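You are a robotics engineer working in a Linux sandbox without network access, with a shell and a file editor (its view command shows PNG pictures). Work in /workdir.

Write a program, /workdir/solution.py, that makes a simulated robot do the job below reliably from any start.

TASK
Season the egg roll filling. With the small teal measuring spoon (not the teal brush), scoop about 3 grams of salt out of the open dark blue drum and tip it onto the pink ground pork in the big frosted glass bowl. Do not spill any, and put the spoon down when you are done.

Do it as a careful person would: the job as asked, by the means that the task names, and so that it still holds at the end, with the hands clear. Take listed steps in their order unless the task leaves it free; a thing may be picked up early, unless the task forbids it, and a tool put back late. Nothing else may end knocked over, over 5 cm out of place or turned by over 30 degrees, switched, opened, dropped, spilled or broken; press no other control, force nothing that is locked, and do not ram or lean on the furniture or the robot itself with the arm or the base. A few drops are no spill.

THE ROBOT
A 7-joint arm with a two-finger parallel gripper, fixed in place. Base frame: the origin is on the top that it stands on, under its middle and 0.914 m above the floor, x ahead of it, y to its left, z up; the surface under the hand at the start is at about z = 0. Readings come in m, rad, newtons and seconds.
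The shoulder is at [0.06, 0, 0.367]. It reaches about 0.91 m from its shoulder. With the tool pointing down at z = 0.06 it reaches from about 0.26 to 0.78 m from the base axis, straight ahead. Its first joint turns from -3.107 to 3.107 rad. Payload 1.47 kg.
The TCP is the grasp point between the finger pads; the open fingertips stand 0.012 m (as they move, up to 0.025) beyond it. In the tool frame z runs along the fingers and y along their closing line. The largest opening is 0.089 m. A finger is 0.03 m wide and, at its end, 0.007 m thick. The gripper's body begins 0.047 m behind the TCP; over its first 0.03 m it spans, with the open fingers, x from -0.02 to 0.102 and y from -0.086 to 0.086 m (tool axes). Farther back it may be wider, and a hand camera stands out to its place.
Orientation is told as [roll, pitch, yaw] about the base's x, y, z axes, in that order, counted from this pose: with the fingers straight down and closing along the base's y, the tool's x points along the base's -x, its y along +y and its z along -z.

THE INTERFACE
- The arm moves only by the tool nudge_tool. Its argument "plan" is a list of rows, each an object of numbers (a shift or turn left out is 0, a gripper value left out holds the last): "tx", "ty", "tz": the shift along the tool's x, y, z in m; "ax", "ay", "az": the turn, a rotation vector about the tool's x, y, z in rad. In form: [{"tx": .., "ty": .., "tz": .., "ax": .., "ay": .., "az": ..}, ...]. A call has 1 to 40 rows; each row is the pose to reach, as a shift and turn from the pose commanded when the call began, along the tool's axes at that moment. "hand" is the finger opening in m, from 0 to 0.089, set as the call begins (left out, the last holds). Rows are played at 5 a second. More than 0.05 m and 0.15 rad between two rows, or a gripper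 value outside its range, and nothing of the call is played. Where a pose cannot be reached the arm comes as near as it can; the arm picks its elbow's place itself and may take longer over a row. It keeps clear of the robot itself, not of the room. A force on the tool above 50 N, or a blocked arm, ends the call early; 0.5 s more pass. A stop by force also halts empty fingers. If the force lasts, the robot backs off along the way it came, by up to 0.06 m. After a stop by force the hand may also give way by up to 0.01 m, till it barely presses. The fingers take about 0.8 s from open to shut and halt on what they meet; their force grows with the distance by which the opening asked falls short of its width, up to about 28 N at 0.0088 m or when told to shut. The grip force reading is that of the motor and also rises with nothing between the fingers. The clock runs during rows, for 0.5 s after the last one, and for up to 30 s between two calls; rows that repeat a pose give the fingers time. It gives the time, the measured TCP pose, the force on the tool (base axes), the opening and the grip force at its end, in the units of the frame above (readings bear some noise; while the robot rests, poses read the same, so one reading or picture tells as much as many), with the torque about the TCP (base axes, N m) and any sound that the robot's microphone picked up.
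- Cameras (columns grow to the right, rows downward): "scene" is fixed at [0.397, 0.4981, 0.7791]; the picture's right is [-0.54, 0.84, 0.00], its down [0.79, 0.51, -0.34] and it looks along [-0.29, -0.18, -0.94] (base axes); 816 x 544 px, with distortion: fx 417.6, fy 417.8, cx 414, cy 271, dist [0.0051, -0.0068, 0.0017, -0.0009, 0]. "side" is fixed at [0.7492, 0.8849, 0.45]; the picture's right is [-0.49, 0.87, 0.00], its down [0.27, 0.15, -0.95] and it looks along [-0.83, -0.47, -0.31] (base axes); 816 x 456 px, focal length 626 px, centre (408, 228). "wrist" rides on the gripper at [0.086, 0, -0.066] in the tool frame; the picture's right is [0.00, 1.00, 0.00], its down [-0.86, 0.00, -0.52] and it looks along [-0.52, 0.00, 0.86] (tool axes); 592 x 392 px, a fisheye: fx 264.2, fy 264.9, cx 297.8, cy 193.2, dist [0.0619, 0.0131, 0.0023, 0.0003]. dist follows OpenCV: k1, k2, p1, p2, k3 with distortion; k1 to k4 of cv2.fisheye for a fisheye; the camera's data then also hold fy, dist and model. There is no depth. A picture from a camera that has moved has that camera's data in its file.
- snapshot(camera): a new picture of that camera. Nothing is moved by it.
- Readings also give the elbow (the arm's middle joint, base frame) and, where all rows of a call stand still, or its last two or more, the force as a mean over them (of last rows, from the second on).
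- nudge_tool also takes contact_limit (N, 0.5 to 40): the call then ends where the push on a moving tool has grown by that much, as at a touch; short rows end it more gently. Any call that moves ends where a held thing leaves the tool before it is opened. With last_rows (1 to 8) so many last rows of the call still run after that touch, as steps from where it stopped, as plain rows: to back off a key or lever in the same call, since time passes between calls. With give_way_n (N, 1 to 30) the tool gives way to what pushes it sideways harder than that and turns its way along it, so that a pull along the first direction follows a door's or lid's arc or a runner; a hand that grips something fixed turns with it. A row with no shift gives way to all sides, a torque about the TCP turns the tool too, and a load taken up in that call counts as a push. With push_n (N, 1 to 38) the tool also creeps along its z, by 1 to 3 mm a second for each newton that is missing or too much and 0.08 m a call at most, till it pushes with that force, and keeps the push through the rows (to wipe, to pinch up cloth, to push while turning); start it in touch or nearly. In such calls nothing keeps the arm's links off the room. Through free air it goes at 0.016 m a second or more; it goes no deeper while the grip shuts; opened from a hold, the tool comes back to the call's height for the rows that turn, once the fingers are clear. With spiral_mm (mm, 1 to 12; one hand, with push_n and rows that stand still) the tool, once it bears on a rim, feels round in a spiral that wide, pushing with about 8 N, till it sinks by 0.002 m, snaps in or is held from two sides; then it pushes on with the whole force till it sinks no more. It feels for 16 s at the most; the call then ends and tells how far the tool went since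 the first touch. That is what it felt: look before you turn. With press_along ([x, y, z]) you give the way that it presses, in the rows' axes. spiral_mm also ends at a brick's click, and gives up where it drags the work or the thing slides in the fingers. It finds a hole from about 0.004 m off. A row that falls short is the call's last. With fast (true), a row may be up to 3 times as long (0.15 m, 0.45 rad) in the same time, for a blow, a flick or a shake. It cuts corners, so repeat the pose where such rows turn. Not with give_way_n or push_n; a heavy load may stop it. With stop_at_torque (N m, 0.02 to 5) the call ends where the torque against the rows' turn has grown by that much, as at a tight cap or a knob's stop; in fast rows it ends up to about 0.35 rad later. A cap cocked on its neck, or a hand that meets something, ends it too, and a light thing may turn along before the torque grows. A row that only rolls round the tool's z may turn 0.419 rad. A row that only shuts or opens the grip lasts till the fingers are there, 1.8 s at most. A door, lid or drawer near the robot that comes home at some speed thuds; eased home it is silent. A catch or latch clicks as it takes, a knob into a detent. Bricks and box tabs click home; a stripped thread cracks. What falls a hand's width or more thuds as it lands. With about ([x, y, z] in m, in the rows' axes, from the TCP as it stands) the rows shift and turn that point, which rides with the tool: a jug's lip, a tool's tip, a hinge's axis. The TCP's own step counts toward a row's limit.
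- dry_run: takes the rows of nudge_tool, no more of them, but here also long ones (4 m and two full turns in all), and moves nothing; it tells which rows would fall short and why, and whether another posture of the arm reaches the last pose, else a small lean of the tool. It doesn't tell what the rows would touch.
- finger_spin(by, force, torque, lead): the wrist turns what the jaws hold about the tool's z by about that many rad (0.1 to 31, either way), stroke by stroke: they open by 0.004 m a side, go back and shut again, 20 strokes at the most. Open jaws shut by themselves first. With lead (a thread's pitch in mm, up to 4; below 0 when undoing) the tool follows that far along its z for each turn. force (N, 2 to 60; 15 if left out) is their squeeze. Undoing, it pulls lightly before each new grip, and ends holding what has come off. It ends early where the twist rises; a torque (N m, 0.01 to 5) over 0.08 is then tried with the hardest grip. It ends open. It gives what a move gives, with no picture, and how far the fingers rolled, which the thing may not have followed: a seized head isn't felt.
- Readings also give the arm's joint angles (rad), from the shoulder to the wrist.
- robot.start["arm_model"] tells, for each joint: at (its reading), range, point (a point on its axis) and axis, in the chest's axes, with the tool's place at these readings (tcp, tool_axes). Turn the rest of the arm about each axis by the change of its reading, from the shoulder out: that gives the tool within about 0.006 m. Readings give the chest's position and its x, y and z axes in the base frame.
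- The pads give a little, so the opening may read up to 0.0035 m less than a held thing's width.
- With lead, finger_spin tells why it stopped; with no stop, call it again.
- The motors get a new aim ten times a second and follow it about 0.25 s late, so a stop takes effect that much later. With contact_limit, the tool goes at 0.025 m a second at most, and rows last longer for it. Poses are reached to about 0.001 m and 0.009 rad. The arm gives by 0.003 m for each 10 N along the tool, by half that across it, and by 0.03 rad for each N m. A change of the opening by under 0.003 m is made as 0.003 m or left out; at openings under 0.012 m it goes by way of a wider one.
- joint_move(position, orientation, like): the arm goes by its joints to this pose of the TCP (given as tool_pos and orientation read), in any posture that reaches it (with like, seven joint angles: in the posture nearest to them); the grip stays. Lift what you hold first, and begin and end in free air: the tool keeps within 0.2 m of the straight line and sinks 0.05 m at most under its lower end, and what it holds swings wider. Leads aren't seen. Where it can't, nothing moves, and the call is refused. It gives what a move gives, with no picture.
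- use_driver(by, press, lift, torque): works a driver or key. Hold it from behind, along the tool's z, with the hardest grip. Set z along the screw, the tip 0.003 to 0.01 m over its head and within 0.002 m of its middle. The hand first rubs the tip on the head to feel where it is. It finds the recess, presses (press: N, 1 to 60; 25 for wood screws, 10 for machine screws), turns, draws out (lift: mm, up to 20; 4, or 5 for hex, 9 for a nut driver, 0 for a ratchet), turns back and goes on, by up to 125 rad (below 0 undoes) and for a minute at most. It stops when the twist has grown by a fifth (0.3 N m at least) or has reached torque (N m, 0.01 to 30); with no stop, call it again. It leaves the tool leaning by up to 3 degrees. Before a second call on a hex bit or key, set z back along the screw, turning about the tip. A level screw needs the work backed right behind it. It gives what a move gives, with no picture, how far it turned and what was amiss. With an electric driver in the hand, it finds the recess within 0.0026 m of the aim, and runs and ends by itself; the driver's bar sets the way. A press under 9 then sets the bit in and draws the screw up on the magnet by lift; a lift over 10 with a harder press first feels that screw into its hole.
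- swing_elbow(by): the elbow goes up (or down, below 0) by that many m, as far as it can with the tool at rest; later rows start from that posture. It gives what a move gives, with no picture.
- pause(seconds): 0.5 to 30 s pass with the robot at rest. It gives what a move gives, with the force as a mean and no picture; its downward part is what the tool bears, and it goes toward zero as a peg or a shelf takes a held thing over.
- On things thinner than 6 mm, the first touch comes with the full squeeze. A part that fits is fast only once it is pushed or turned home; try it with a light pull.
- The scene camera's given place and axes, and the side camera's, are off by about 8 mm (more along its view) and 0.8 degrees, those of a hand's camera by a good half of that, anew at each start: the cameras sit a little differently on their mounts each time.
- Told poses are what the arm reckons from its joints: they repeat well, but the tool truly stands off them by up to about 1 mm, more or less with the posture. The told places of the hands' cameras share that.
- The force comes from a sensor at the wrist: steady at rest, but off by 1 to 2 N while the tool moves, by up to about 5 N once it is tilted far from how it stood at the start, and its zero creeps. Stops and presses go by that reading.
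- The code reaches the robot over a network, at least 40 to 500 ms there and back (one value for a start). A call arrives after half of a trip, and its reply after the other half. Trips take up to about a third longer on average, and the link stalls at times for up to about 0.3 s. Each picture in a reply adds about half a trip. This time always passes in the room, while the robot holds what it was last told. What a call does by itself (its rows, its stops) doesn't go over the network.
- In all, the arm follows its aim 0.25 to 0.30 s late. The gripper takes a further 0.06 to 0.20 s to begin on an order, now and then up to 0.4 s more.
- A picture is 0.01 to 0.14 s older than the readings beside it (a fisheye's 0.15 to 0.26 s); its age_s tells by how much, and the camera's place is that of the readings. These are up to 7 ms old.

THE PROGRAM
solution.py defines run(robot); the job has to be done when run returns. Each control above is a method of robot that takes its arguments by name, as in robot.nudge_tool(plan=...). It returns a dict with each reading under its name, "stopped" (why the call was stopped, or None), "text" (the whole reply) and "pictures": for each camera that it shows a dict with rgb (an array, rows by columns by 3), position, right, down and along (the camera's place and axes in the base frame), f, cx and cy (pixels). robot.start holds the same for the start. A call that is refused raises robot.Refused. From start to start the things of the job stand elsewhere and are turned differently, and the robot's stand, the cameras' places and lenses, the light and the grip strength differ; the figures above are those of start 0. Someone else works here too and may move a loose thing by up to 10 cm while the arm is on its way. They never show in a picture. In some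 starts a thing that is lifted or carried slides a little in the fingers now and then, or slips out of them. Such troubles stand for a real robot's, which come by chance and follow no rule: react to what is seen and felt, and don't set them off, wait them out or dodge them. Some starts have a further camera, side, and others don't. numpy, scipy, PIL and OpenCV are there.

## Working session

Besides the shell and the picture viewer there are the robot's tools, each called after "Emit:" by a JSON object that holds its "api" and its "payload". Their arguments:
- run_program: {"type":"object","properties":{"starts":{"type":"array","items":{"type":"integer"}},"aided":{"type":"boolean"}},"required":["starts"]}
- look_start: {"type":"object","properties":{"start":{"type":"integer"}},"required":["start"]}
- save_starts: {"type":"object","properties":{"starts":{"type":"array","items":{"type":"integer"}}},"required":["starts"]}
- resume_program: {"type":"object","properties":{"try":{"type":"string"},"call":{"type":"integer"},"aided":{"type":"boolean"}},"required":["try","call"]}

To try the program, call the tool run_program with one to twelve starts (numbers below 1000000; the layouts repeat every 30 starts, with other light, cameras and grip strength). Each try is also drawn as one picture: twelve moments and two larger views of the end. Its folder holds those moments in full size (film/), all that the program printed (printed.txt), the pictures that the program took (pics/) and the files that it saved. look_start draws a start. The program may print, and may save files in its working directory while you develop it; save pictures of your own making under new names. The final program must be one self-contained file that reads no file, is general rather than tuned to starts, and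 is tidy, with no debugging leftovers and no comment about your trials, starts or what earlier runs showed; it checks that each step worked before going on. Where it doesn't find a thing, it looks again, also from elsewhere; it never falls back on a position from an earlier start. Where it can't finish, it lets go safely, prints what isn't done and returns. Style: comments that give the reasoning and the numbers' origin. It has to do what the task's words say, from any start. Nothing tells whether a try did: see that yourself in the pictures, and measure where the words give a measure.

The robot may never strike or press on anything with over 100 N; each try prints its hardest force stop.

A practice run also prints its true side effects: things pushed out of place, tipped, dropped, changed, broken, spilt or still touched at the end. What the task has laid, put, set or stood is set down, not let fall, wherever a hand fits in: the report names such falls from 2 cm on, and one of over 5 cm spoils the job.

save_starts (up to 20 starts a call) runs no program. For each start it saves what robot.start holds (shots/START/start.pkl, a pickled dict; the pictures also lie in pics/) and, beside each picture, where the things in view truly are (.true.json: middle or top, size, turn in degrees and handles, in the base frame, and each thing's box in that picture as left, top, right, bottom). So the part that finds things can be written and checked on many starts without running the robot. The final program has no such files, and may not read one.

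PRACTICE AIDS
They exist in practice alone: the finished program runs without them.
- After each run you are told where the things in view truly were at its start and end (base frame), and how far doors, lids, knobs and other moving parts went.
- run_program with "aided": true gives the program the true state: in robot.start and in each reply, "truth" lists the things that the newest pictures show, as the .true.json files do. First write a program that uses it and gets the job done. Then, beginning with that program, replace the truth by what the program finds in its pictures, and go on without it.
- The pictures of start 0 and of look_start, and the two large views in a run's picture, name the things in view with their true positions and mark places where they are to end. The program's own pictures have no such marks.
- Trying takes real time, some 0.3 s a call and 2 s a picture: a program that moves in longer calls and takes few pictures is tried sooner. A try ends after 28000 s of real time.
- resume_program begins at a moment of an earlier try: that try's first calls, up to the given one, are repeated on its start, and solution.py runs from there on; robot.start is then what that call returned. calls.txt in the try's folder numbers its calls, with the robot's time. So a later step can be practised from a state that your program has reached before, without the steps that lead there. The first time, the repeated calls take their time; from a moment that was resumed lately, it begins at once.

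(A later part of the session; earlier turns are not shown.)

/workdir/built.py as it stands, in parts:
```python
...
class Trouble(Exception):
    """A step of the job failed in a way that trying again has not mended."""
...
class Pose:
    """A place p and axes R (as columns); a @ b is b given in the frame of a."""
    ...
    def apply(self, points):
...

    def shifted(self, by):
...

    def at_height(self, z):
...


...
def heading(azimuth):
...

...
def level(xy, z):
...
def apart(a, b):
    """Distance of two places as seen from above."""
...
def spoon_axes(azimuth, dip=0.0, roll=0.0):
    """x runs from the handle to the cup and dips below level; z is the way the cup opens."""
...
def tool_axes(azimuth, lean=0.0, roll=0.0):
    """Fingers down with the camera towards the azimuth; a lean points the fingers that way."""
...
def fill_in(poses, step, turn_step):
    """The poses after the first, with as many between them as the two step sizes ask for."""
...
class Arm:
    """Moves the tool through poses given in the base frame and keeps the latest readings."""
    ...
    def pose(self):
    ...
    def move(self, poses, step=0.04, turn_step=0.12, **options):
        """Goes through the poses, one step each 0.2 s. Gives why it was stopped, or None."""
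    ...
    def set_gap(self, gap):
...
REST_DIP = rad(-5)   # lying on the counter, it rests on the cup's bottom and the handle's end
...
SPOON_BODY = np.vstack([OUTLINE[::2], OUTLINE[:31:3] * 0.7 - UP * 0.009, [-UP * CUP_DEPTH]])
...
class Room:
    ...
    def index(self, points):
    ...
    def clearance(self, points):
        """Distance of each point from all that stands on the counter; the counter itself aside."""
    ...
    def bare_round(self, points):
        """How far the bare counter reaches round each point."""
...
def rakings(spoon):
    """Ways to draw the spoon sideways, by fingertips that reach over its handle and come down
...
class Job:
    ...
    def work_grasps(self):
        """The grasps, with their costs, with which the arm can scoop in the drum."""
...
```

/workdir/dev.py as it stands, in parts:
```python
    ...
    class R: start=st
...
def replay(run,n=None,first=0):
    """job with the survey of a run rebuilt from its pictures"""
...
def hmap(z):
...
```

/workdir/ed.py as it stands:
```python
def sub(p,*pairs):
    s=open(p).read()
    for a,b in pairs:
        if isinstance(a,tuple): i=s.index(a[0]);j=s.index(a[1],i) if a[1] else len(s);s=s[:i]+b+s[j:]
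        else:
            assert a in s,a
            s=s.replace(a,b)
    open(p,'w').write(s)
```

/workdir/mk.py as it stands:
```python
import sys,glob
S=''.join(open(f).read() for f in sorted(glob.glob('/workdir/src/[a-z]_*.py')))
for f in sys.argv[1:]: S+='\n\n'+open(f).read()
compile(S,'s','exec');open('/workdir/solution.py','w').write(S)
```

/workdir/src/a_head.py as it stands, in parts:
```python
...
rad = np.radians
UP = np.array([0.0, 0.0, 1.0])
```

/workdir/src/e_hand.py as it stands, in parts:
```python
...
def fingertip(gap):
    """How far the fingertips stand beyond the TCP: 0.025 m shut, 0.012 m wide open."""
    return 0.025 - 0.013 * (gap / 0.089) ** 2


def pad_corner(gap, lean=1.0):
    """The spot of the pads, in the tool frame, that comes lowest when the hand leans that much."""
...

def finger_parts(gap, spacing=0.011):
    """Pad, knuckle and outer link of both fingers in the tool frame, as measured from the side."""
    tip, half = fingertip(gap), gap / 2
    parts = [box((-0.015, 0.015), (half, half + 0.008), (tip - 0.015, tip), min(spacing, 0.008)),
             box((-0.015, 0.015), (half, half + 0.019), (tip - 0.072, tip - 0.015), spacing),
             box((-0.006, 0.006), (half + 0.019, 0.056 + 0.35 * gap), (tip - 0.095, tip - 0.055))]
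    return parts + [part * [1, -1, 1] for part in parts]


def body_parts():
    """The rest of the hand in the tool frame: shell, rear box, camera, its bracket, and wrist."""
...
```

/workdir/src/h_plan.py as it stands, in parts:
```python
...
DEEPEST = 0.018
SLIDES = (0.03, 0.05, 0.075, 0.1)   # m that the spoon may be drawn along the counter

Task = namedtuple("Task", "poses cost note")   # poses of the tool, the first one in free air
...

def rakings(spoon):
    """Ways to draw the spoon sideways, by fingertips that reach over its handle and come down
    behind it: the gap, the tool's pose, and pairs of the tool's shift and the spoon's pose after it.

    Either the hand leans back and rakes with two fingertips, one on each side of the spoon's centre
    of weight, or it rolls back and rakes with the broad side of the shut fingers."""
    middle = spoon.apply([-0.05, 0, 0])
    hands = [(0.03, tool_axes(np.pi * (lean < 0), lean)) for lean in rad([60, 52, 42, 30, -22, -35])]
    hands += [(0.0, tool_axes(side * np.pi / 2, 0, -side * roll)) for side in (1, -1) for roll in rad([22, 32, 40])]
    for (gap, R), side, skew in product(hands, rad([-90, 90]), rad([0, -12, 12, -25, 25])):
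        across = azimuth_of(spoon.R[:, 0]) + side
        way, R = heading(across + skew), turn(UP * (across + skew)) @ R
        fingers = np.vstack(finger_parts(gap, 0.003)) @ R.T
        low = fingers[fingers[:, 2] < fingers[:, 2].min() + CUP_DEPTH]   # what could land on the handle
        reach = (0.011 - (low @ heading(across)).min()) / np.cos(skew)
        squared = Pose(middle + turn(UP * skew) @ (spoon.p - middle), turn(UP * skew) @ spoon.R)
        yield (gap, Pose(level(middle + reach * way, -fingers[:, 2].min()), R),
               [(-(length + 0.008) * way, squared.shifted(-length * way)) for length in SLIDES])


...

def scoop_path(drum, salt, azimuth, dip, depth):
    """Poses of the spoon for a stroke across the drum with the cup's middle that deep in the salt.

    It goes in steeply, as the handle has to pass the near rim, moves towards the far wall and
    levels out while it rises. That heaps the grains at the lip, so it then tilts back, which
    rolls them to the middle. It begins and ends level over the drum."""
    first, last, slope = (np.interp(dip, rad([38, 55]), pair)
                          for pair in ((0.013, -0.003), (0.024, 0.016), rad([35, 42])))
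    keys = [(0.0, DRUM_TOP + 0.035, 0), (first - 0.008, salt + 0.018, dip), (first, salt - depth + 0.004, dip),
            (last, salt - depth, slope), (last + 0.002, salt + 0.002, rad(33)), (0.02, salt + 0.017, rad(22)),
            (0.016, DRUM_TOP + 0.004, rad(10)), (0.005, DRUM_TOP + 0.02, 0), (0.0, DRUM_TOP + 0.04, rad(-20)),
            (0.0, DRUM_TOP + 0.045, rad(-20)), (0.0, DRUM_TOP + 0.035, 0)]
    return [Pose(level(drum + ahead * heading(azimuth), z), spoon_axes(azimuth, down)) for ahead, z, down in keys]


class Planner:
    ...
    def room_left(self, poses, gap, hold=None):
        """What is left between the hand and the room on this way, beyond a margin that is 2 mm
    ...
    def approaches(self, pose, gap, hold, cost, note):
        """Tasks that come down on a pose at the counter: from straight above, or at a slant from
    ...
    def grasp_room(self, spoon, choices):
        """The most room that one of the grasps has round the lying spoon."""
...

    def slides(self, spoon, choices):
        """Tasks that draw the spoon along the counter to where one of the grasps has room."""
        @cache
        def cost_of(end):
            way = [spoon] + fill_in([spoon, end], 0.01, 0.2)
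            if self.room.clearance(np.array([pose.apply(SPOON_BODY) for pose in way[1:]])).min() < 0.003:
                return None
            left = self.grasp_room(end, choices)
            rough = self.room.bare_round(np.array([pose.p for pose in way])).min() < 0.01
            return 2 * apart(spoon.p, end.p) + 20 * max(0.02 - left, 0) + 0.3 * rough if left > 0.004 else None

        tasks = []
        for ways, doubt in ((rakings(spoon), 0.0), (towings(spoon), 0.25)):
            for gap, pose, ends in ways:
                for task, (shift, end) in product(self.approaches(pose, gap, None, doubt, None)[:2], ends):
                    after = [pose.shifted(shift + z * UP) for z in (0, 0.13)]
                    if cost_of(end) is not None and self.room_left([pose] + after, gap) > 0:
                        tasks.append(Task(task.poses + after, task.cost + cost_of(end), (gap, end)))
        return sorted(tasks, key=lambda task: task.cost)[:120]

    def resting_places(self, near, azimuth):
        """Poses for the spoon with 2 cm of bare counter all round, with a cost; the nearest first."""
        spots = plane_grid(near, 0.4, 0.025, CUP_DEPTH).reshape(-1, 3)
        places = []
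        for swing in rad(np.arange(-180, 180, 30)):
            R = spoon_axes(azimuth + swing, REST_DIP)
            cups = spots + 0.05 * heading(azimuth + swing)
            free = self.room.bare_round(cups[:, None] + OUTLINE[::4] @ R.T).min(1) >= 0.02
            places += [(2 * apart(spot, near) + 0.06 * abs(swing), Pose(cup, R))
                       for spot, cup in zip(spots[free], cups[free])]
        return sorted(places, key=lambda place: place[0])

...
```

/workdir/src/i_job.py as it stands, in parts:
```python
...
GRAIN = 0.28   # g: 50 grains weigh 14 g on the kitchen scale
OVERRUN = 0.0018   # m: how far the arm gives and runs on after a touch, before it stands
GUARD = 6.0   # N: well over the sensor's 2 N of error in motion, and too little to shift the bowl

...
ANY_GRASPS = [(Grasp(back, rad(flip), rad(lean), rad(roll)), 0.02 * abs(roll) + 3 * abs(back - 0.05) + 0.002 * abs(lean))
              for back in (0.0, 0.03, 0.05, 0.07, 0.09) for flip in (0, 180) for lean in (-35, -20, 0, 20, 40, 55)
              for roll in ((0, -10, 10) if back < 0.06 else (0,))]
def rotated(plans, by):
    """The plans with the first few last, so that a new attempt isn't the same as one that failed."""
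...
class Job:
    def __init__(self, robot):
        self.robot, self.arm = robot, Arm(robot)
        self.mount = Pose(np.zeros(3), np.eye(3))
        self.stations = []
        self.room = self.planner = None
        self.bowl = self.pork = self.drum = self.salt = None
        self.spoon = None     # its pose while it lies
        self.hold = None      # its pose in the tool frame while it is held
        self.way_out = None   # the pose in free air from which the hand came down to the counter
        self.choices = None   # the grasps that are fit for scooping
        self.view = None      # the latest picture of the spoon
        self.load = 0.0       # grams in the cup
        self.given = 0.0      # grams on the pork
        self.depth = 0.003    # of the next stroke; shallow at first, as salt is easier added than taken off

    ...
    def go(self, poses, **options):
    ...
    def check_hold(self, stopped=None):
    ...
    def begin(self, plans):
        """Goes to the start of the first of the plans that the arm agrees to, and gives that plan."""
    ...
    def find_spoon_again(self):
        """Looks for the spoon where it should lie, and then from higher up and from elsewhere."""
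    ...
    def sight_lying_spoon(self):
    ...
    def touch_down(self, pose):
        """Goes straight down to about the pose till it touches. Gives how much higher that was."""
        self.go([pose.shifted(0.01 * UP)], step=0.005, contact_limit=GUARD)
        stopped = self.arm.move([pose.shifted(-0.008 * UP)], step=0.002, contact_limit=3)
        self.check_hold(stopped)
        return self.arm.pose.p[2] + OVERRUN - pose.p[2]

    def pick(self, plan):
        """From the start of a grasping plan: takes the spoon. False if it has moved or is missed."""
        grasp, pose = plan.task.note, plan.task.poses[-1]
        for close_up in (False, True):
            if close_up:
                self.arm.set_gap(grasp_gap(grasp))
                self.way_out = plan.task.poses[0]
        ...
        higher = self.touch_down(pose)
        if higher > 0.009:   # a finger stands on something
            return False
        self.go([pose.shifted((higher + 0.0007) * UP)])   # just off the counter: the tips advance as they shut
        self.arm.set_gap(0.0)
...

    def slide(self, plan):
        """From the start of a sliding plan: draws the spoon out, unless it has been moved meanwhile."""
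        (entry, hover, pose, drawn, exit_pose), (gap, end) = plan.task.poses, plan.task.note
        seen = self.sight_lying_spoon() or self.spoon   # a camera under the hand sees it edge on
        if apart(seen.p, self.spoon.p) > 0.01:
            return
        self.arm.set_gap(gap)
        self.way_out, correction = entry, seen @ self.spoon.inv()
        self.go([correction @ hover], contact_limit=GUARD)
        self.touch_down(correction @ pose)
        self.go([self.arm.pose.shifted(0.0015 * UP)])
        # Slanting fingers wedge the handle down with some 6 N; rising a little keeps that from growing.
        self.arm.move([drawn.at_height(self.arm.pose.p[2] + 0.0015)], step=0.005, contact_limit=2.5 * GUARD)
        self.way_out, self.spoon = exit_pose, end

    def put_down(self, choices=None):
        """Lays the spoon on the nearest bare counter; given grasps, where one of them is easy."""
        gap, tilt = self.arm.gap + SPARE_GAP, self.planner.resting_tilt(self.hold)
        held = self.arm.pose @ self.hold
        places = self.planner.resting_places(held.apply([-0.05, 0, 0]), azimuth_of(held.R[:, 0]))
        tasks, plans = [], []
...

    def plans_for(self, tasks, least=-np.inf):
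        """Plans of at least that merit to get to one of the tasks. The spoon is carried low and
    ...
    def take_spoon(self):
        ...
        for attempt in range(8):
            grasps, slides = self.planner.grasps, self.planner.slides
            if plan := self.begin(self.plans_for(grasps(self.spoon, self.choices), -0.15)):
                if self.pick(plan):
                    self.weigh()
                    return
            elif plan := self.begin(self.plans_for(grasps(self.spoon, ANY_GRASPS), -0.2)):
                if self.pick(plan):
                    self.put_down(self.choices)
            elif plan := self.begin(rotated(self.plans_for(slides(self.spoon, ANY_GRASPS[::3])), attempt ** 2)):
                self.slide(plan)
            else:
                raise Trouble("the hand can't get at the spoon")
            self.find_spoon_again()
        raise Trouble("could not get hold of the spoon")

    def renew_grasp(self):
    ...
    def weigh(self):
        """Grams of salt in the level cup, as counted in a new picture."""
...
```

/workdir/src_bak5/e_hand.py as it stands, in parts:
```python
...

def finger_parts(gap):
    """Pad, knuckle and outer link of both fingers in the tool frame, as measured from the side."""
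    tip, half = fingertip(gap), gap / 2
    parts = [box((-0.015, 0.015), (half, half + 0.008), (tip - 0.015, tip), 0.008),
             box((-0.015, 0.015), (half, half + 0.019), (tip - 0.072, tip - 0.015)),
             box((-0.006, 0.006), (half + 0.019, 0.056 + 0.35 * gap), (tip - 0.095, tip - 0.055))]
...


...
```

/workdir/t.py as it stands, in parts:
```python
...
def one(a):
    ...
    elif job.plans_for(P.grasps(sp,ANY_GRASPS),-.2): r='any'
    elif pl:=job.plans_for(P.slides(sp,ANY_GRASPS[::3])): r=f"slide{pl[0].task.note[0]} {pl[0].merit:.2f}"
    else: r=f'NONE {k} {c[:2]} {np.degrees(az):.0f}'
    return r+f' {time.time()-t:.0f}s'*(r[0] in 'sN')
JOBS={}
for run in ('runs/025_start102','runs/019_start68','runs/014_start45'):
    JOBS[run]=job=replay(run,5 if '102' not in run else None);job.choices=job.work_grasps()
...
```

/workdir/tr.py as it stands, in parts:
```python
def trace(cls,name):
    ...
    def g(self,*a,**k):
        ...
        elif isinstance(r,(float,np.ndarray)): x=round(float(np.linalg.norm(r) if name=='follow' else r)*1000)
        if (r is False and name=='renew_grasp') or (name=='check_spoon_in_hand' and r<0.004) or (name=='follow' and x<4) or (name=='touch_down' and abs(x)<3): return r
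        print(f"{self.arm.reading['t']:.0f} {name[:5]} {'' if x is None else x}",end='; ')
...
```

```bash
cd /workdir && cat > t3.py <<'E'
exec(open('t.py').read().split('JOBS={}')[0])
JOBS={}
ims=[]
for run,ks in (('runs/025_start102',(8,38)),('runs/019_start68',(13,18))):
    JOBS[run]=job=replay(run);job.choices=job.work_grasps();P=job.planner;room=job.room
    for k in ks:
        one((run,k));sp=job.spoon;out=[]
        for g,p,e in rakings(sp):
            if (p.R[:2,2]@(job.bowl-sp.p)[:2])<0: continue
            F=p.apply(P.fingers(g));B=p.apply(P.body);a=room.clearance(F);b=room.clearance(B)
            out.append((min(a.min()-.002,b.min()-.006),g,p.R[2].round(2),round(a.min(),3),round(apart(F[a.argmin()],job.bowl),3),F[a.argmin(),2].round(3),round(b.min(),3),round(apart(B[b.argmin()],job.bowl),3),B[b.argmin(),2].round(3),B[:,2].min().round(3)))
        out.sort(key=lambda x:-x[6])
        for o in out[:3]: print(k,*o[1:])
    c=np.rint(room.index(job.bowl)).astype(int)
    for H in (room.floor,(room.field<.001).sum(2)*.005):
        cc=c if H is room.floor else c-room.corner
        ims.append(cv2.resize(hmap(H)[cc[0]-60:cc[0]+60,cc[1]-60:cc[1]+60],None,fx=3,fy=3,interpolation=cv2.INTER_NEAREST))
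cv2.imwrite('v/a.png',np.hstack(ims))
E
python t3.py
```

```text
8 0.03 [ 0.87  0.   -0.5 ] 0.007 0.13 0.026 0.0 0.163 0.143 0.016
8 0.03 [ 0.87  0.   -0.5 ] 0.0 0.119 0.026 0.0 0.16 0.139 0.016
8 0.03 [ 0.87  0.   -0.5 ] 0.0 0.121 0.026 0.0 0.165 0.139 0.016
38 0.03 [ 0.87  0.   -0.5 ] 0.007 0.131 0.026 0.0 0.161 0.143 0.016
38 0.03 [ 0.87  0.   -0.5 ] 0.007 0.13 0.033 0.0 0.168 0.143 0.016
38 0.03 [ 0.87  0.   -0.5 ] 0.0 0.122 0.026 0.0 0.162 0.139 0.016
13 0.03 [ 0.87  0.   -0.5 ] 0.0 0.119 0.026 0.0 0.169 0.143 0.016
13 0.03 [ 0.87  0.   -0.5 ] 0.0 0.122 0.013 0.0 0.164 0.135 0.016
13 0.03 [ 0.87  0.   -0.5 ] 0.0 0.123 0.013 0.0 0.166 0.139 0.016
18 0.03 [-0.57  0.   -0.82] 0.022 0.144 0.017 0.004 0.17 0.134 0.023
18 0.03 [ 0.87  0.   -0.5 ] 0.017 0.139 0.026 0.001 0.173 0.143 0.016
18 0.03 [ 0.87  0.   -0.5 ] 0.008 0.13 0.026 0.0 0.164 0.143 0.016
```

View /workdir/v/a.png

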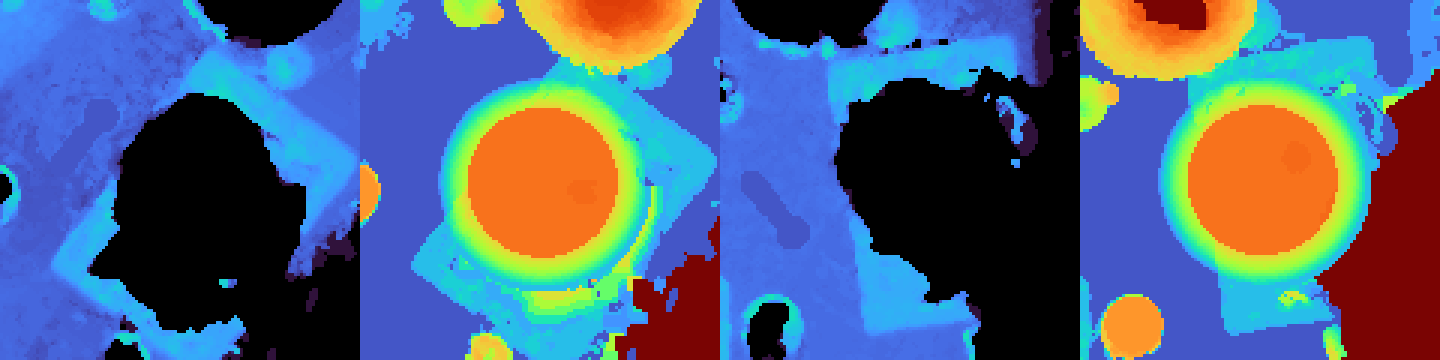

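```bash
cd /workdir && sed -i 's/<0: continue/<0 or g: continue/' t3.py && python t3.py; python - <<'E'
from dev import *
R=tool_axes(np.pi/2,0,-rad(40));B=np.vstack(body_parts())@R.T;F=np.vstack(finger_parts(0))@R.T;o=F[F[:,2].argmin()];B-=o;F-=o
for z in np.arange(0,.2,.02):
    A=np.vstack([B,F]);m=(A[:,2]>=z)&(A[:,2]<z+.02);print(round(z,2),A[m,0].max().round(3),A[m,0].min().round(3))
E
```

```text
8 0.0 [ 0.    0.37 -0.93] 0.0 0.145 0.105 0.0 0.158 0.141 0.049
8 0.0 [ 0.    0.37 -0.93] 0.0 0.145 0.105 0.0 0.159 0.137 0.049
8 0.0 [ 0.    0.37 -0.93] 0.0 0.141 0.105 0.0 0.161 0.141 0.049
38 0.0 [ 0.    0.37 -0.93] 0.0 0.151 0.112 0.0 0.155 0.137 0.049
38 0.0 [ 0.    0.37 -0.93] 0.0 0.153 0.109 0.0 0.149 0.137 0.049
38 0.0 [ 0.    0.37 -0.93] 0.0 0.147 0.109 0.0 0.157 0.137 0.049
13 0.0 [ 0.    0.37 -0.93] 0.0 0.141 0.105 0.0 0.164 0.145 0.049
13 0.0 [ 0.    0.37 -0.93] 0.0 0.12 0.024 0.0 0.162 0.141 0.049
13 0.0 [ 0.    0.37 -0.93] 0.0 0.148 0.102 0.0 0.165 0.138 0.049
18 0.0 [ 0.    0.37 -0.93] 0.0 0.151 0.109 0.0 0.165 0.141 0.049
18 0.0 [ 0.    0.37 -0.93] 0.0 0.146 0.112 0.0 0.167 0.137 0.049
18 0.0 [ 0.    0.37 -0.93] 0.0 0.145 0.109 0.0 0.168 0.141 0.049
0.0 0.012 -0.079
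0.02 0.011 -0.091
0.04 -0.001 -0.106
0.06 0.007 -0.122
0.08 0.014 -0.145
0.1 -0.006 -0.153
0.12 -0.022 -0.159
0.14 -0.037 -0.178
0.16 -0.053 -0.188
0.18 -0.093 -0.207
```

```bash
cd /workdir && cat > x.py <<'E'
def run(robot):
    arm=Arm.__new__(Arm);arm.robot=robot;arm.reading=robot.pause(seconds=0.5)
    def where():
        arm.reading=robot.pause(seconds=0.5)
        t=robot.snapshot(camera='wrist')['truth']
        t=t['things'] if isinstance(t,dict) else t
        t=[x for x in t if 'spoon' in x['name']][0]
        print(t['centre'],t['yaw'],t['tilt'],arm.pose.apply([-.015,0,.025]).round(4),np.round(arm.reading['contact_force'],1))
        return Pose(level(np.array(t['centre'])+.0495*heading(rad(t['yaw']+180)),.0145),spoon_axes(rad(t['yaw']+180),REST_DIP))
    for az,lean,d in ((51,55,231),(51,42,231),(90,50,200)):
        arm.move([arm.pose.shifted(.025*UP)]);sp=where()
        R=tool_axes(rad(az),rad(lean));Q=Pose(sp.p-.009*UP-R@[-.015,0,.025],R)
        arm.move([Q.shifted(.025*UP)],step=.01,contact_limit=6);arm.move([Q.shifted(-.005*UP)],step=.002,contact_limit=3);where()
        for k in (.01,.02):
            P=arm.pose
            arm.move([P]*6+[P.shifted(k*heading(rad(d)))],step=0.003,push_n=5,press_along=(P.R.T@-UP).tolist(),contact_limit=15);where()
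E
python mk.py x.py
```

```text
(no output)
```

Emit:
{"api": "resume_program", "payload": {"try": "runs/026_start102", "call": 73, "aided": true}}

```text
start 102: the program ran to its end; ended at 224 s after 40 calls; force stops 0; side effects: measuring spoon is still touched; picture: runs/030_start102/film.png
truly, at the start (base frame, m): teal measuring spoon middle [0.381, 0.333, 0.003], turned -39.0 degrees; salt drum middle [0.474, 0.177, 0.064], turned -45.0 degrees; frosted glass bowl middle [0.457, 0.499, 0.078], turned -45.0 degrees; cornstarch lid middle [-0.034, 0.383, 0.148], turned -45.0 degrees; teal pastry brush middle [0.162, 0.391, 0.062], turned 64.0 degrees; brush cup middle [0.155, 0.375, 0.038], turned -45.0 degrees; cornstarch canister middle [-0.034, 0.383, 0.076], turned -45.0 degrees; egg roll wrapper middle [0.177, 0.19, 0.005], its own corners [[0.049, 0.201, 0.003], [0.163, 0.065, 0.005], [0.301, 0.179, 0.005], [0.186, 0.315, 0.004]], 100% lying open; egg roll wrapper middle [0.174, 0.19, 0.003], its own corners [[0.046, 0.197, 0.002], [0.165, 0.064, 0.002], [0.298, 0.183, 0.003], [0.179, 0.316, 0.002]], 100% lying open; egg roll wrapper middle [0.175, 0.185, 0.004], its own corners [[0.048, 0.176, 0.004], [0.182, 0.059, 0.004], [0.3, 0.193, 0.004], [0.165, 0.31, 0.004]], 100% lying open; egg roll wrapper middle [0.179, 0.187, 0.002], its own corners [[0.051, 0.182, 0.002], [0.181, 0.061, 0.001], [0.303, 0.191, 0.002], [0.173, 0.312, 0.002]], 100% lying open; big fluted bowl middle [0.116, 0.607, 0.054], turned -45.0 degrees; oyster sauce bottle middle [-0.16, 0.513, 0.147], turned 67.0 degrees; carrot piece middle [0.31, 0.573, 0.023], turned -25.0 degrees; egg roll middle [0.323, 0.059, 0.018], turned 42.0 degrees; garlic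 powder lid middle [0.265, 0.675, 0.008], turned -45.0 degrees
truly, at the end (base frame, m): teal measuring spoon middle [0.338, 0.299, 0.007], turned -36.0 degrees; salt drum middle [0.474, 0.177, 0.064], turned -45.0 degrees; frosted glass bowl middle [0.457, 0.499, 0.078], turned -45.0 degrees; brush cup middle [0.155, 0.375, 0.038], turned -45.0 degrees; teal pastry brush middle [0.162, 0.391, 0.062], turned 64.0 degrees; egg roll wrapper middle [0.177, 0.19, 0.005], its own corners [[0.049, 0.201, 0.003], [0.163, 0.065, 0.005], [0.301, 0.179, 0.005], [0.186, 0.315, 0.004]], 100% lying open; egg roll wrapper middle [0.179, 0.187, 0.002], its own corners [[0.051, 0.182, 0.002], [0.181, 0.061, 0.001], [0.303, 0.191, 0.002], [0.173, 0.312, 0.002]], 100% lying open; egg roll wrapper middle [0.174, 0.19, 0.003], its own corners [[0.046, 0.197, 0.002], [0.165, 0.064, 0.002], [0.298, 0.183, 0.003], [0.179, 0.316, 0.002]], 100% lying open; egg roll wrapper middle [0.175, 0.185, 0.004], its own corners [[0.048, 0.176, 0.004], [0.182, 0.059, 0.004], [0.3, 0.193, 0.004], [0.165, 0.31, 0.004]], 100% lying open; carrot piece middle [0.281, 0.563, 0.02], turned 55.0 degrees; carrot piece middle [0.31, 0.573, 0.023], turned -25.0 degrees; onion piece middle [0.386, 0.559, 0.022], turned -15.0 degrees; egg roll middle [0.323, 0.059, 0.018], turned 42.0 degrees; egg roll middle [0.355, 0.027, 0.018], turned 45.0 degrees; cutting board middle [0.503, 0.535, 0.008], turned -36.0 degrees; cornstarch canister middle [-0.034, 0.383, 0.076], turned -45.0 degrees
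[0.381, 0.334, 0.003] -39.0 5 [0.3706 0.3397 0.0356] [ 0.1  0.  -0.1]
[0.38, 0.334, 0.008] -38.0 10 [0.3422 0.3663 0.0054] [0.  0.7 2.2]
[0.38, 0.333, 0.008] -38.0 10 [0.342  0.3656 0.0053] [1.  2.  3.9]
[0.38, 0.333, 0.008] -38.0 10 [0.3419 0.3647 0.0056] [1.  2.1 4. ]
[0.38, 0.331, 0.003] -39.0 5 [0.3406 0.3637 0.028 ] [ 0.1  0.  -0.4]
[0.379, 0.331, 0.007] -39.0 0 [0.3414 0.3624 0.0044] [ 0.2 -0.1  0.2]
[0.374, 0.325, 0.007] -39.0 0 [0.3365 0.3558 0.0041] [1.4 1.9 5. ]
[0.362, 0.31, 0.007] -39.0 1 [0.3242 0.3404 0.0042] [1.4 1.4 5.2]
[0.361, 0.308, 0.003] -38.0 5 [0.3226 0.3384 0.0263] [ 0.1  0.2 -0.7]
[0.361, 0.308, 0.004] -38.0 6 [0.3223 0.3389 0.005 ] [ 0.5 -0.4  0.4]
[0.356, 0.306, 0.006] -36.0 4 [0.3151 0.3364 0.0047] [2.4 0.7 5.4]
[0.338, 0.299, 0.007] -36.0 7 [0.2963 0.3291 0.0049] [2.8 0.3 4.8]
```

```bash
cd /workdir
python - <<'E'
from ed import sub
sub('x.py',("            arm.move([P]*6+[P.shifted(k*heading(rad(d)))],step=0.003,push_n=5,press_along=(P.R.T@-UP).tolist(),contact_limit=15);where()",
"            st=arm.move([P]*6+[P.shifted(k*heading(rad(d)))],step=0.003,push_n=5,press_along=(P.R.T@-UP).tolist(),contact_limit=15);T=arm.reading['text'];print(st,T[T.find('elbow')+30:T.find('joints allow')],end=' ');where()"),
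("for az,lean,d in ((51,55,231),(51,42,231),(90,50,200)):","for az,lean,d,roll in ((51,55,231,0),(51,55,231,0),(75,55,231,15),(75,42,200,-15),(75,30,231,0)):"),
("tool_axes(rad(az),rad(lean))","tool_axes(rad(az),rad(lean),rad(roll))"),("(.01,.02)","(.015,)"))
E
python mk.py x.py
```

```text
(no output)
```

Emit:
{"api": "resume_program", "payload": {"try": "runs/026_start102", "call": 73, "aided": true}}

```text
start 102: the program ran to its end; ended at 237 s after 51 calls; force stops 0; side effects: measuring spoon is still touched; picture: runs/031_start102/film.png
truly, at the start (base frame, m): teal measuring spoon middle [0.381, 0.333, 0.003], turned -39.0 degrees; salt drum middle [0.474, 0.177, 0.064], turned -45.0 degrees; frosted glass bowl middle [0.457, 0.499, 0.078], turned -45.0 degrees; cornstarch lid middle [-0.034, 0.383, 0.148], turned -45.0 degrees; teal pastry brush middle [0.162, 0.391, 0.062], turned 64.0 degrees; brush cup middle [0.155, 0.375, 0.038], turned -45.0 degrees; cornstarch canister middle [-0.034, 0.383, 0.076], turned -45.0 degrees; egg roll wrapper middle [0.177, 0.19, 0.005], its own corners [[0.049, 0.201, 0.003], [0.163, 0.065, 0.005], [0.301, 0.179, 0.005], [0.186, 0.315, 0.004]], 100% lying open; egg roll wrapper middle [0.174, 0.19, 0.003], its own corners [[0.046, 0.197, 0.002], [0.165, 0.064, 0.002], [0.298, 0.183, 0.003], [0.179, 0.316, 0.002]], 100% lying open; egg roll wrapper middle [0.175, 0.185, 0.004], its own corners [[0.048, 0.176, 0.004], [0.182, 0.059, 0.004], [0.3, 0.193, 0.004], [0.165, 0.31, 0.004]], 100% lying open; egg roll wrapper middle [0.179, 0.187, 0.002], its own corners [[0.051, 0.182, 0.002], [0.181, 0.061, 0.001], [0.303, 0.191, 0.002], [0.173, 0.312, 0.002]], 100% lying open; big fluted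 bowl middle [0.116, 0.607, 0.054], turned -45.0 degrees; oyster sauce bottle middle [-0.16, 0.513, 0.147], turned 67.0 degrees; carrot piece middle [0.31, 0.573, 0.023], turned -25.0 degrees; egg roll middle [0.323, 0.059, 0.018], turned 42.0 degrees; garlic powder lid middle [0.265, 0.675, 0.008], turned -45.0 degrees
truly, at the end (base frame, m): teal measuring spoon middle [0.352, 0.314, 0.007], turned -28.0 degrees; salt drum middle [0.474, 0.177, 0.064], turned -45.0 degrees; frosted glass bowl middle [0.457, 0.499, 0.078], turned -45.0 degrees; brush cup middle [0.155, 0.375, 0.038], turned -45.0 degrees; teal pastry brush middle [0.162, 0.391, 0.062], turned 64.0 degrees; egg roll wrapper middle [0.177, 0.19, 0.005], its own corners [[0.049, 0.201, 0.003], [0.163, 0.065, 0.005], [0.301, 0.179, 0.005], [0.186, 0.315, 0.004]], 100% lying open; egg roll wrapper middle [0.179, 0.187, 0.002], its own corners [[0.051, 0.182, 0.002], [0.181, 0.061, 0.001], [0.303, 0.191, 0.002], [0.173, 0.312, 0.002]], 100% lying open; egg roll wrapper middle [0.174, 0.19, 0.003], its own corners [[0.046, 0.197, 0.002], [0.165, 0.064, 0.002], [0.298, 0.183, 0.003], [0.179, 0.316, 0.002]], 100% lying open; egg roll wrapper middle [0.175, 0.185, 0.004], its own corners [[0.048, 0.176, 0.004], [0.182, 0.059, 0.004], [0.3, 0.193, 0.004], [0.165, 0.31, 0.004]], 100% lying open; carrot piece middle [0.281, 0.563, 0.02], turned 55.0 degrees; carrot piece middle [0.31, 0.573, 0.023], turned -25.0 degrees; egg roll middle [0.323, 0.059, 0.018], turned 42.0 degrees; cutting board middle [0.503, 0.535, 0.008], turned -36.0 degrees; egg roll middle [0.355, 0.027, 0.018], turned 45.0 degrees; big fluted bowl middle [0.116, 0.607, 0.054], turned -45.0 degrees; cornstarch canister middle [-0.034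, 0.383, 0.076], turned -45.0 degrees
[0.381, 0.334, 0.003] -39.0 5 [0.3706 0.3397 0.0356] [ 0.1  0.  -0.1]
[0.38, 0.334, 0.008] -38.0 10 [0.3422 0.3663 0.0054] [0.  0.7 2.2]
None ]
out of reach, approached as far as the arm can: row 7 (row 7: the arm would meet the robot's body; short by 0.001 m and 0.0 rad)
 [0.38, 0.333, 0.008] -38.0 10 [0.3419 0.365  0.0053] [0.8 2.  4. ]
[0.38, 0.332, 0.003] -39.0 5 [0.3409 0.3641 0.0282] [ 0.4 -0.2 -0.8]
[0.379, 0.332, 0.007] -38.0 7 [0.342  0.3634 0.0055] [ 0.3 -0.1  0.1]
None 9]
out of reach, approached as far as the arm can: row 7 (row 7: the arm would meet the robot's body; short by 0.001 m and 0.0 rad)
 [0.379, 0.331, 0.008] -38.0 6 [0.342  0.3633 0.0053] [1.2 2.3 4.9]
[0.378, 0.33, 0.003] -39.0 5 [0.3404 0.362  0.0271] [ 0.6  0.2 -0.7]
[0.38, 0.329, 0.004] -39.0 7 [0.3397 0.3614 0.0067] [-0.4 -0.1  0.1]
None  [0.373, 0.319, 0.004] -37.0 8 [0.3312 0.351  0.0061] [1.1 2.2 4.8]
[0.372, 0.318, 0.003] -38.0 5 [0.3301 0.3497 0.0282] [-0.1  0.  -0.4]
[0.37, 0.319, 0.006] -37.0 1 [0.3334 0.349  0.006 ] [ 0.2 -0.2 -0.2]
None ]
 [0.358, 0.314, 0.008] -37.0 1 [0.3215 0.3438 0.0054] [2.5 0.7 6.3]
[0.356, 0.314, 0.003] -37.0 5 [0.319  0.3433 0.0268] [ 0.2  0.  -0.4]
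[0.357, 0.316, 0.003] -35.0 6 [0.3166 0.344  0.0083] [ 0.  -0.7  0. ]
None ]
 [0.352, 0.314, 0.007] -28.0 0 [0.3071 0.3333 0.0045] [0.8 0.7 3.8]
```

```bash
cd /workdir
python - <<'E'
from ed import sub
sub('src/h_plan.py',
(("def rakings(","def scoop_path("),""),
("SLIDES = (0.03, 0.05, 0.075, 0.1)   # m that the spoon may be drawn along the counter\n",""),
(("    def slides(","    def resting_places("),'''    def slides(self, spoon, choices):
        """Tasks that draw the spoon, by a corner of the shut fingers pressed into its cup, to where
        one of the grasps has room. The cup is round, so the hand may lean any way that is free."""
        goals = []
        for length, way in product((0.03, 0.05, 0.075, 0.1), rad(np.arange(0, 360, 22.5))):
            path = fill_in([spoon, spoon.shifted(length * heading(way))], 0.01, 1)
            swept = np.array([pose.apply(SPOON_BODY) for pose in path])
            left = self.grasp_room(path[-1], choices) if self.room.clearance(swept).min() > 0.003 else -1
            if left > 0.004:
                rough = self.room.bare_round(np.array([pose.p for pose in path])).min() < 0.01
                goals.append((2 * length + 20 * max(0.02 - left, 0) + 0.3 * rough, path[-1]))
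        tasks = []
        for azimuth, lean, roll in product(rad(np.arange(0, 360, 10)), rad([55, 42, 30, -35]), rad([0, -15, 15])):
            R = tool_axes(azimuth, lean, roll)
            pose = Pose(spoon.p - 0.009 * UP - R @ pad_corner(0.0, lean), R)
            for task in self.approaches(pose, 0.0, None, 0.4 * abs(roll), None)[:2]:
                for cost, goal in sorted(goals, key=lambda pair: pair[0])[:8]:
                    after = [pose.shifted(goal.p - spoon.p + z * UP) for z in (0, 0.13)]
                    if self.room_left([pose] + after, 0.0) > 0:
                        tasks.append(Task(task.poses + after, task.cost + cost, goal))
        return sorted(tasks, key=lambda task: task.cost)[:120]

'''))
sub('src/e_hand.py',("def finger_parts(gap, spacing=0.011):","def finger_parts(gap):"),
("(tip - 0.015, tip), min(spacing, 0.008)),","(tip - 0.015, tip), 0.008),"),("(tip - 0.072, tip - 0.015), spacing),","(tip - 0.072, tip - 0.015)),"))
sub('src/i_job.py',
(("    def slide(self, plan):","    def put_down("),'''    def slide(self, plan):
        """From the start of a sliding plan: draws the spoon out, unless it has been moved meanwhile.

        The fingers press with 5 N all the way. Without that the round cup would roll out from under them."""
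        entry, hover, pose, drawn, exit_pose = plan.task.poses
        seen = self.sight_lying_spoon() or self.spoon   # a camera under the hand sees it edge on
        if apart(seen.p, self.spoon.p) > 0.01:
            return
        self.arm.set_gap(0.0)
        self.way_out = entry
        self.go([hover.shifted(seen.p - self.spoon.p)], contact_limit=GUARD)
        self.touch_down(pose.shifted(seen.p - self.spoon.p))
        inside = self.arm.pose
        self.arm.move([inside] * 6 + [drawn.at_height(inside.p[2])], step=0.004, contact_limit=2.5 * GUARD,
                      push_n=5, press_along=(-inside.R[2]).tolist())
        self.spoon = seen.shifted(level(self.arm.pose.p - inside.p, 0))
        if apart(self.arm.pose.p, drawn.p) < apart(self.arm.pose.p, pose.p):
            self.way_out = exit_pose

'''),
("""            grasps, slides = self.planner.grasps, self.planner.slides
            if plan := self.begin(self.plans_for(grasps(self.spoon, self.choices), -0.15)):
                if self.pick(plan):
                    self.weigh()
                    return
            elif plan := self.begin(self.plans_for(grasps(self.spoon, ANY_GRASPS), -0.2)):
                if self.pick(plan):
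                    self.put_down(self.choices)
            elif plan := self.begin(rotated(self.plans_for(slides(self.spoon, ANY_GRASPS[::3])), attempt ** 2)):
                self.slide(plan)
            else:
                raise Trouble("the hand can't get at the spoon")
            self.find_spoon_again()
        raise Trouble("could not get hold of the spoon")
""","""            if plan := self.begin(self.plans_for(self.planner.grasps(self.spoon, self.choices), -0.15)):
                if self.pick(plan):
                    self.weigh()
                    return
            else:
                self.make_room(attempt)
            self.find_spoon_again()
        raise Trouble("could not get hold of the spoon")

    def make_room(self, attempt):
        \"\"\"Moves the spoon to a freer place: by any sound grasp, else by drawing it, else by a tight grasp.\"\"\"
        grasps = self.plans_for(self.planner.grasps(self.spoon, ANY_GRASPS))
        plan = self.begin(plan for plan in grasps if plan.merit > -0.2)
        if plan is None:
            slides = self.plans_for(self.planner.slides(self.spoon, ANY_GRASPS[::3]))
            if plan := self.begin(rotated(slides, attempt ** 2)):
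                return self.slide(plan)
        plan = plan or self.begin(grasps)
        if plan is None:
            raise Trouble("the hand can't get at the spoon")
        if self.pick(plan):
            self.put_down(self.choices)
"""))
sub('t.py',("{pl[0].task.note[0]}",""),("    else: r=f'NONE","    elif job.plans_for(P.grasps(sp,ANY_GRASPS)): r='tight'\n    else: r=f'NONE"),(",'runs/014_start45'",""))
E
OMP_NUM_THREADS=1 OPENBLAS_NUM_THREADS=1 timeout 570 python t.py; python mk.py tr.py
```

```text
[ 0.0982 -0.2039  0.003 ] [ 0.2413 -0.0474  0.003 ] 2
runs/025_start102 Counter({'any': 27, 'work': 8, None: 6, 'slide -0.00 2s': 2, 'slide 0.24 2s': 1, 'slide 0.00 2s': 1, 'slide 0.29 2s': 1, 'slide 0.25 3s': 1, 'tight': 1, 'slide 0.09 2s': 1, 'slide -0.17 1s': 1})
runs/019_start68 Counter({'any': 27, 'work': 14, None: 3, 'slide -0.29 1s': 1, 'slide 0.17 2s': 1, 'slide 0.22 2s': 1, 'slide 0.04 1s': 1, 'slide 0.05 2s': 1, 'slide 0.25 3s': 1})
```

Emit:
{"api": "run_program", "payload": {"starts": [102,96]}}

```text
start 102: the program ran to its end; ended at 430 s after 199 calls; force stops 0; side effects: none; picture: runs/032_start102/film.png
truly, at the start (base frame, m): teal measuring spoon middle [0.381, 0.333, 0.003], turned -39.0 degrees; salt drum middle [0.474, 0.177, 0.064], turned -45.0 degrees; frosted glass bowl middle [0.457, 0.499, 0.078], turned -45.0 degrees; cornstarch lid middle [-0.034, 0.383, 0.148], turned -45.0 degrees; teal pastry brush middle [0.162, 0.391, 0.062], turned 64.0 degrees; brush cup middle [0.155, 0.375, 0.038], turned -45.0 degrees; cornstarch canister middle [-0.034, 0.383, 0.076], turned -45.0 degrees; egg roll wrapper middle [0.177, 0.19, 0.005], its own corners [[0.049, 0.201, 0.003], [0.163, 0.065, 0.005],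 [0.301, 0.179, 0.005], [0.186, 0.315, 0.004]], 100% lying open; egg roll wrapper middle [0.174, 0.19, 0.003], its own corners [[0.046, 0.197, 0.002], [0.165, 0.064, 0.002], [0.298, 0.183, 0.003], [0.179, 0.316, 0.002]], 100% lying open; egg roll wrapper middle [0.175, 0.185, 0.004], its own corners [[0.048, 0.176, 0.004], [0.182, 0.059, 0.004], [0.3, 0.193, 0.004], [0.165, 0.31, 0.004]], 100% lying open; egg roll wrapper middle [0.179, 0.187, 0.002], its own corners [[0.051, 0.182, 0.002], [0.181, 0.061, 0.001], [0.303, 0.191, 0.002], [0.173, 0.312, 0.002]], 100% lying open; big fluted bowl middle [0.116, 0.607, 0.054], turned -45.0 degrees; oyster sauce bottle middle [-0.16, 0.513, 0.147], turned 67.0 degrees; carrot piece middle [0.31, 0.573, 0.023], turned -25.0 degrees; egg roll middle [0.323, 0.059, 0.018], turned 42.0 degrees; garlic powder lid middle [0.265, 0.675, 0.008], turned -45.0 degrees
truly, at the end (base frame, m): teal measuring spoon middle [0.415, 0.288, 0.003], turned 170.0 degrees; salt drum middle [0.474, 0.177, 0.064], turned -45.0 degrees; frosted glass bowl middle [0.457, 0.499, 0.078], turned -45.0 degrees; teal pastry brush middle [0.162, 0.391, 0.062], turned 64.0 degrees; egg roll middle [0.323, 0.059, 0.018], turned 42.0 degrees; egg roll wrapper middle [0.177, 0.19, 0.005], its own corners [[0.049, 0.201, 0.003], [0.163, 0.065, 0.005], [0.301, 0.179, 0.005], [0.186, 0.315, 0.004]], 100% lying open; brush cup middle [0.155, 0.375, 0.038], turned -45.0 degrees; egg roll wrapper middle [0.175, 0.185, 0.004], its own corners [[0.048, 0.176, 0.004], [0.182, 0.059, 0.004], [0.3, 0.193, 0.004], [0.165, 0.31, 0.004]], 100% lying open; egg roll wrapper middle [0.179, 0.187, 0.002], its own corners [[0.051, 0.182, 0.002], [0.181, 0.061, 0.001],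 [0.303, 0.191, 0.002], [0.173, 0.312, 0.002]], 100% lying open; egg roll middle [0.355, 0.027, 0.018], turned 45.0 degrees
truly, parts that move: gas can cover turns from 0 (shut) to 100 (open) degrees: -0 at the start, -0 to -0 on the way, -0 at the end; gas stove knob turns from 0 (shut) to 165 (open) degrees: 0 at the start, 0 to 0 on the way, 0 at the end
118 surve ; 140 begin ; 140 begin ; 148 begin 0.00 sw [0.29,0.31]; 162 touch 4; 167 slide ; 176 find_ [0.293, 0.311]; 176 begin ; 185 begin 0.43 sw [0.05,0.0,0.0,0.0]; 200 touch 3; 206 pick True; 212 begin 0.61 tr [0.26,0.35]; 221 touch 5; 226 put_d ; 231 find_ [0.265, 0.354]; 242 begin 0.27 sw [0.08,0.0,0.79,0.0]; 256 touch 3; 263 pick True; 264 check 5; 284 begin 0.29 sw [5.5,0.96]; 298 check 5; stroke 0.0030 1.33; stroke 0.0038 1.51; 321 check 8; stroke 0.0047 1.57; stroke 0.0059 1.62; stroke 0.0074 1.69; 358 check 9; stroke 0.0092 1.91; stroke 0.0111 3.20; 377 begin 0.32 tr ; bowl [0.457 0.429 0.179] 3.35; 394 turn_ True; 409 begin -0.06 sw [0.47,0.28]; 418 touch 9; 423 put_d ; 428 find_ [0.465, 0.279]; About 3.2 g of salt are on the pork, and the spoon is put down.

start 96: the program ran to its end; ended at 264 s after 136 calls; force stops 0; side effects: none; picture: runs/032_start96/film.png
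truly, at the start (base frame, m): teal measuring spoon middle [0.39, 0.327, 0.003], turned -33.0 degrees; salt drum middle [0.474, 0.177, 0.064], turned -45.0 degrees; frosted glass bowl middle [0.457, 0.499, 0.078], turned -45.0 degrees; egg roll middle [0.419, -0.036, 0.018], turned 51.0 degrees; egg roll middle [0.387, -0.005, 0.018], turned 48.0 degrees; egg roll middle [0.355, 0.027, 0.018], turned 45.0 degrees; steel tray middle [0.389, -0.007, 0.009], turned -45.0 degrees; egg roll middle [0.323, 0.059, 0.018], turned 42.0 degrees; egg middle [0.692, 0.054, 0.025], turned -56.0 degrees; egg middle [0.735, 0.013, 0.025], turned -88.0 degrees; white plate middle [0.745, 0.059, 0.012], turned -45.0 degrees; kitchen scale middle [0.651, -0.226, 0.009], turned -45.0 degrees
truly, at the end (base frame, m): teal measuring spoon middle [0.56, 0.245, 0.003], turned -40.0 degrees; salt drum middle [0.474, 0.177, 0.064], turned -45.0 degrees; frosted glass bowl middle [0.457, 0.499, 0.078], turned -45.0 degrees; garlic powder jar middle [0.742, 0.41, 0.056], turned -30.0 degrees; egg middle [0.692, 0.054, 0.025], turned -56.0 degrees
truly, parts that move: kitchen scale tare button slides from 0 (shut) to 2 (open) mm: -0 at the start, -0 to -0 on the way, -0 at the end
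59 surve ; 82 begin ; 82 begin ; 92 begin 0.04 sw [0.32,0.29]; 111 slide ; 119 find_ [0.322, 0.289]; 119 begin ; 128 begin 0.43 sw [0.05,0.0,0.0,0.0]; 141 touch 3; 147 pick True; 155 begin 0.57 tr [0.57,0.14]; 163 touch 5; 167 put_d ; 172 find_ [0.567, 0.134]; 179 begin 0.43 sw [0.08,0.0,0.79,0.0]; 192 touch 3; 198 pick True; 205 begin 0.38 tr [2.09,0.96]; 218 check 9; stroke 0.0030 2.90; 223 begin 0.31 tr ; 224 check 6; bowl [0.465 0.427 0.176] 3.02; 241 turn_ True; 246 begin 0.03 tr [0.52,0.28]; 253 touch 8; 258 put_d ; 262 find_ [0.524, 0.279]; About 2.9 g of salt are on the pork, and the spoon is put down.
```

```bash
cd /workdir
python - <<'E'
from ed import sub
sub('src/e_hand.py',('''    """How far the fingertips stand beyond the TCP: 0.025 m shut, 0.012 m wide open."""
    return 0.025 - 0.013''','''    """How far the fingertips stand beyond the TCP: 0.025 m shut, 0.012 m wide open, and by touch 1.3 mm more."""
    return 0.0263 - 0.013'''))
sub('src/i_job.py',("OVERRUN = 0.0018   # m: how far the arm gives and runs on after a touch, before it stands\n",""),
("""        self.go([pose.shifted(0.01 * UP)], step=0.005, contact_limit=GUARD)
        stopped = self.arm.move([pose.shifted(-0.008 * UP)], step=0.002, contact_limit=3)
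        self.check_hold(stopped)
        return self.arm.pose.p[2] + OVERRUN - pose.p[2]
""","""        self.check_hold(self.arm.move([pose.shifted(-0.008 * UP)], step=0.002, contact_limit=3))
        return self.arm.pose.p[2] - pose.p[2]
"""),
("if higher > 0.009:","if higher > 0.006:"),
("(higher + 0.0007)","(higher + 0.0025)"),
("self.depth = 0.003 ","self.depth = 0.004 "))
sub('tr.py',("abs(x)<3","abs(x)<2"))
E
python mk.py tr.py; python cups.py 032_start102 032_start96; cat cups.py
```

```text
"""cups.py RUN... : rectified close-ups of the held cup, with reading"""
from dev import *
def cups(run,first=0):
    f=f'v/C{os.path.basename(run)}.pkl'
    if os.path.exists(f): return pickle.load(open(f,'rb'))
    s,V=wrist_views(run,0.015);out=[]
    resumed=not os.path.exists(run+"/pics/000_wrist.png")
    try: mount=Pose([0,0,0],np.eye(3)) if resumed else replay(run,4).mount
    except Exception: mount=pickle.load(open(f'v/J{os.path.basename(run)}_0.pkl','rb'))[1]
    sp=Pose([0,0,CUP_DEPTH],spoon_axes(0,REST_DIP));hold=None
    H=[grasp_pose(sp,Grasp(b,0,rad(l),0)).inv()@sp for l in (45,60,30) for b in (.075,.055,.04)]
    for k,v in enumerate(V):
        if k<12 and not resumed: continue
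        v.pose=v.told@mount;best=(None,[0])
        if (teal(v)[1][250:330,280:320]>.3).mean()<.3: continue
        for h in ([hold] if hold else [])+H:
            r=fit_spoon([v],v.tool@h,np.array([.01,.003,.004,.03,.08,.03]))
            if r[1][0]>best[1][0]: best=r
            if best[1][0]>.85: break
        if best[1][0]>.6:
            hold=v.tool.inv()@best[0];out.append((k,v,best[0]))
    pickle.dump(out,open(f,'wb'));return out
def crop(v,p,n=150): return v.sample(p.apply(plane_grid([0,0],.0195,.039/n,0)))[0][::-1,::-1,::-1].copy()
if __name__=='__main__':
    ims=[];L=[]
    for r in sys.argv[1:]:
        for run in sorted(glob.glob('runs/'+r+'*')):
            for k,v,p in cups(run):
                ims.append(crop(v,p,140));L.append(f"{run.split('start')[1]}:{k} {count_grains(v,p):.1f}")
    mont(ims,'v/a.png',10,1,L)
```

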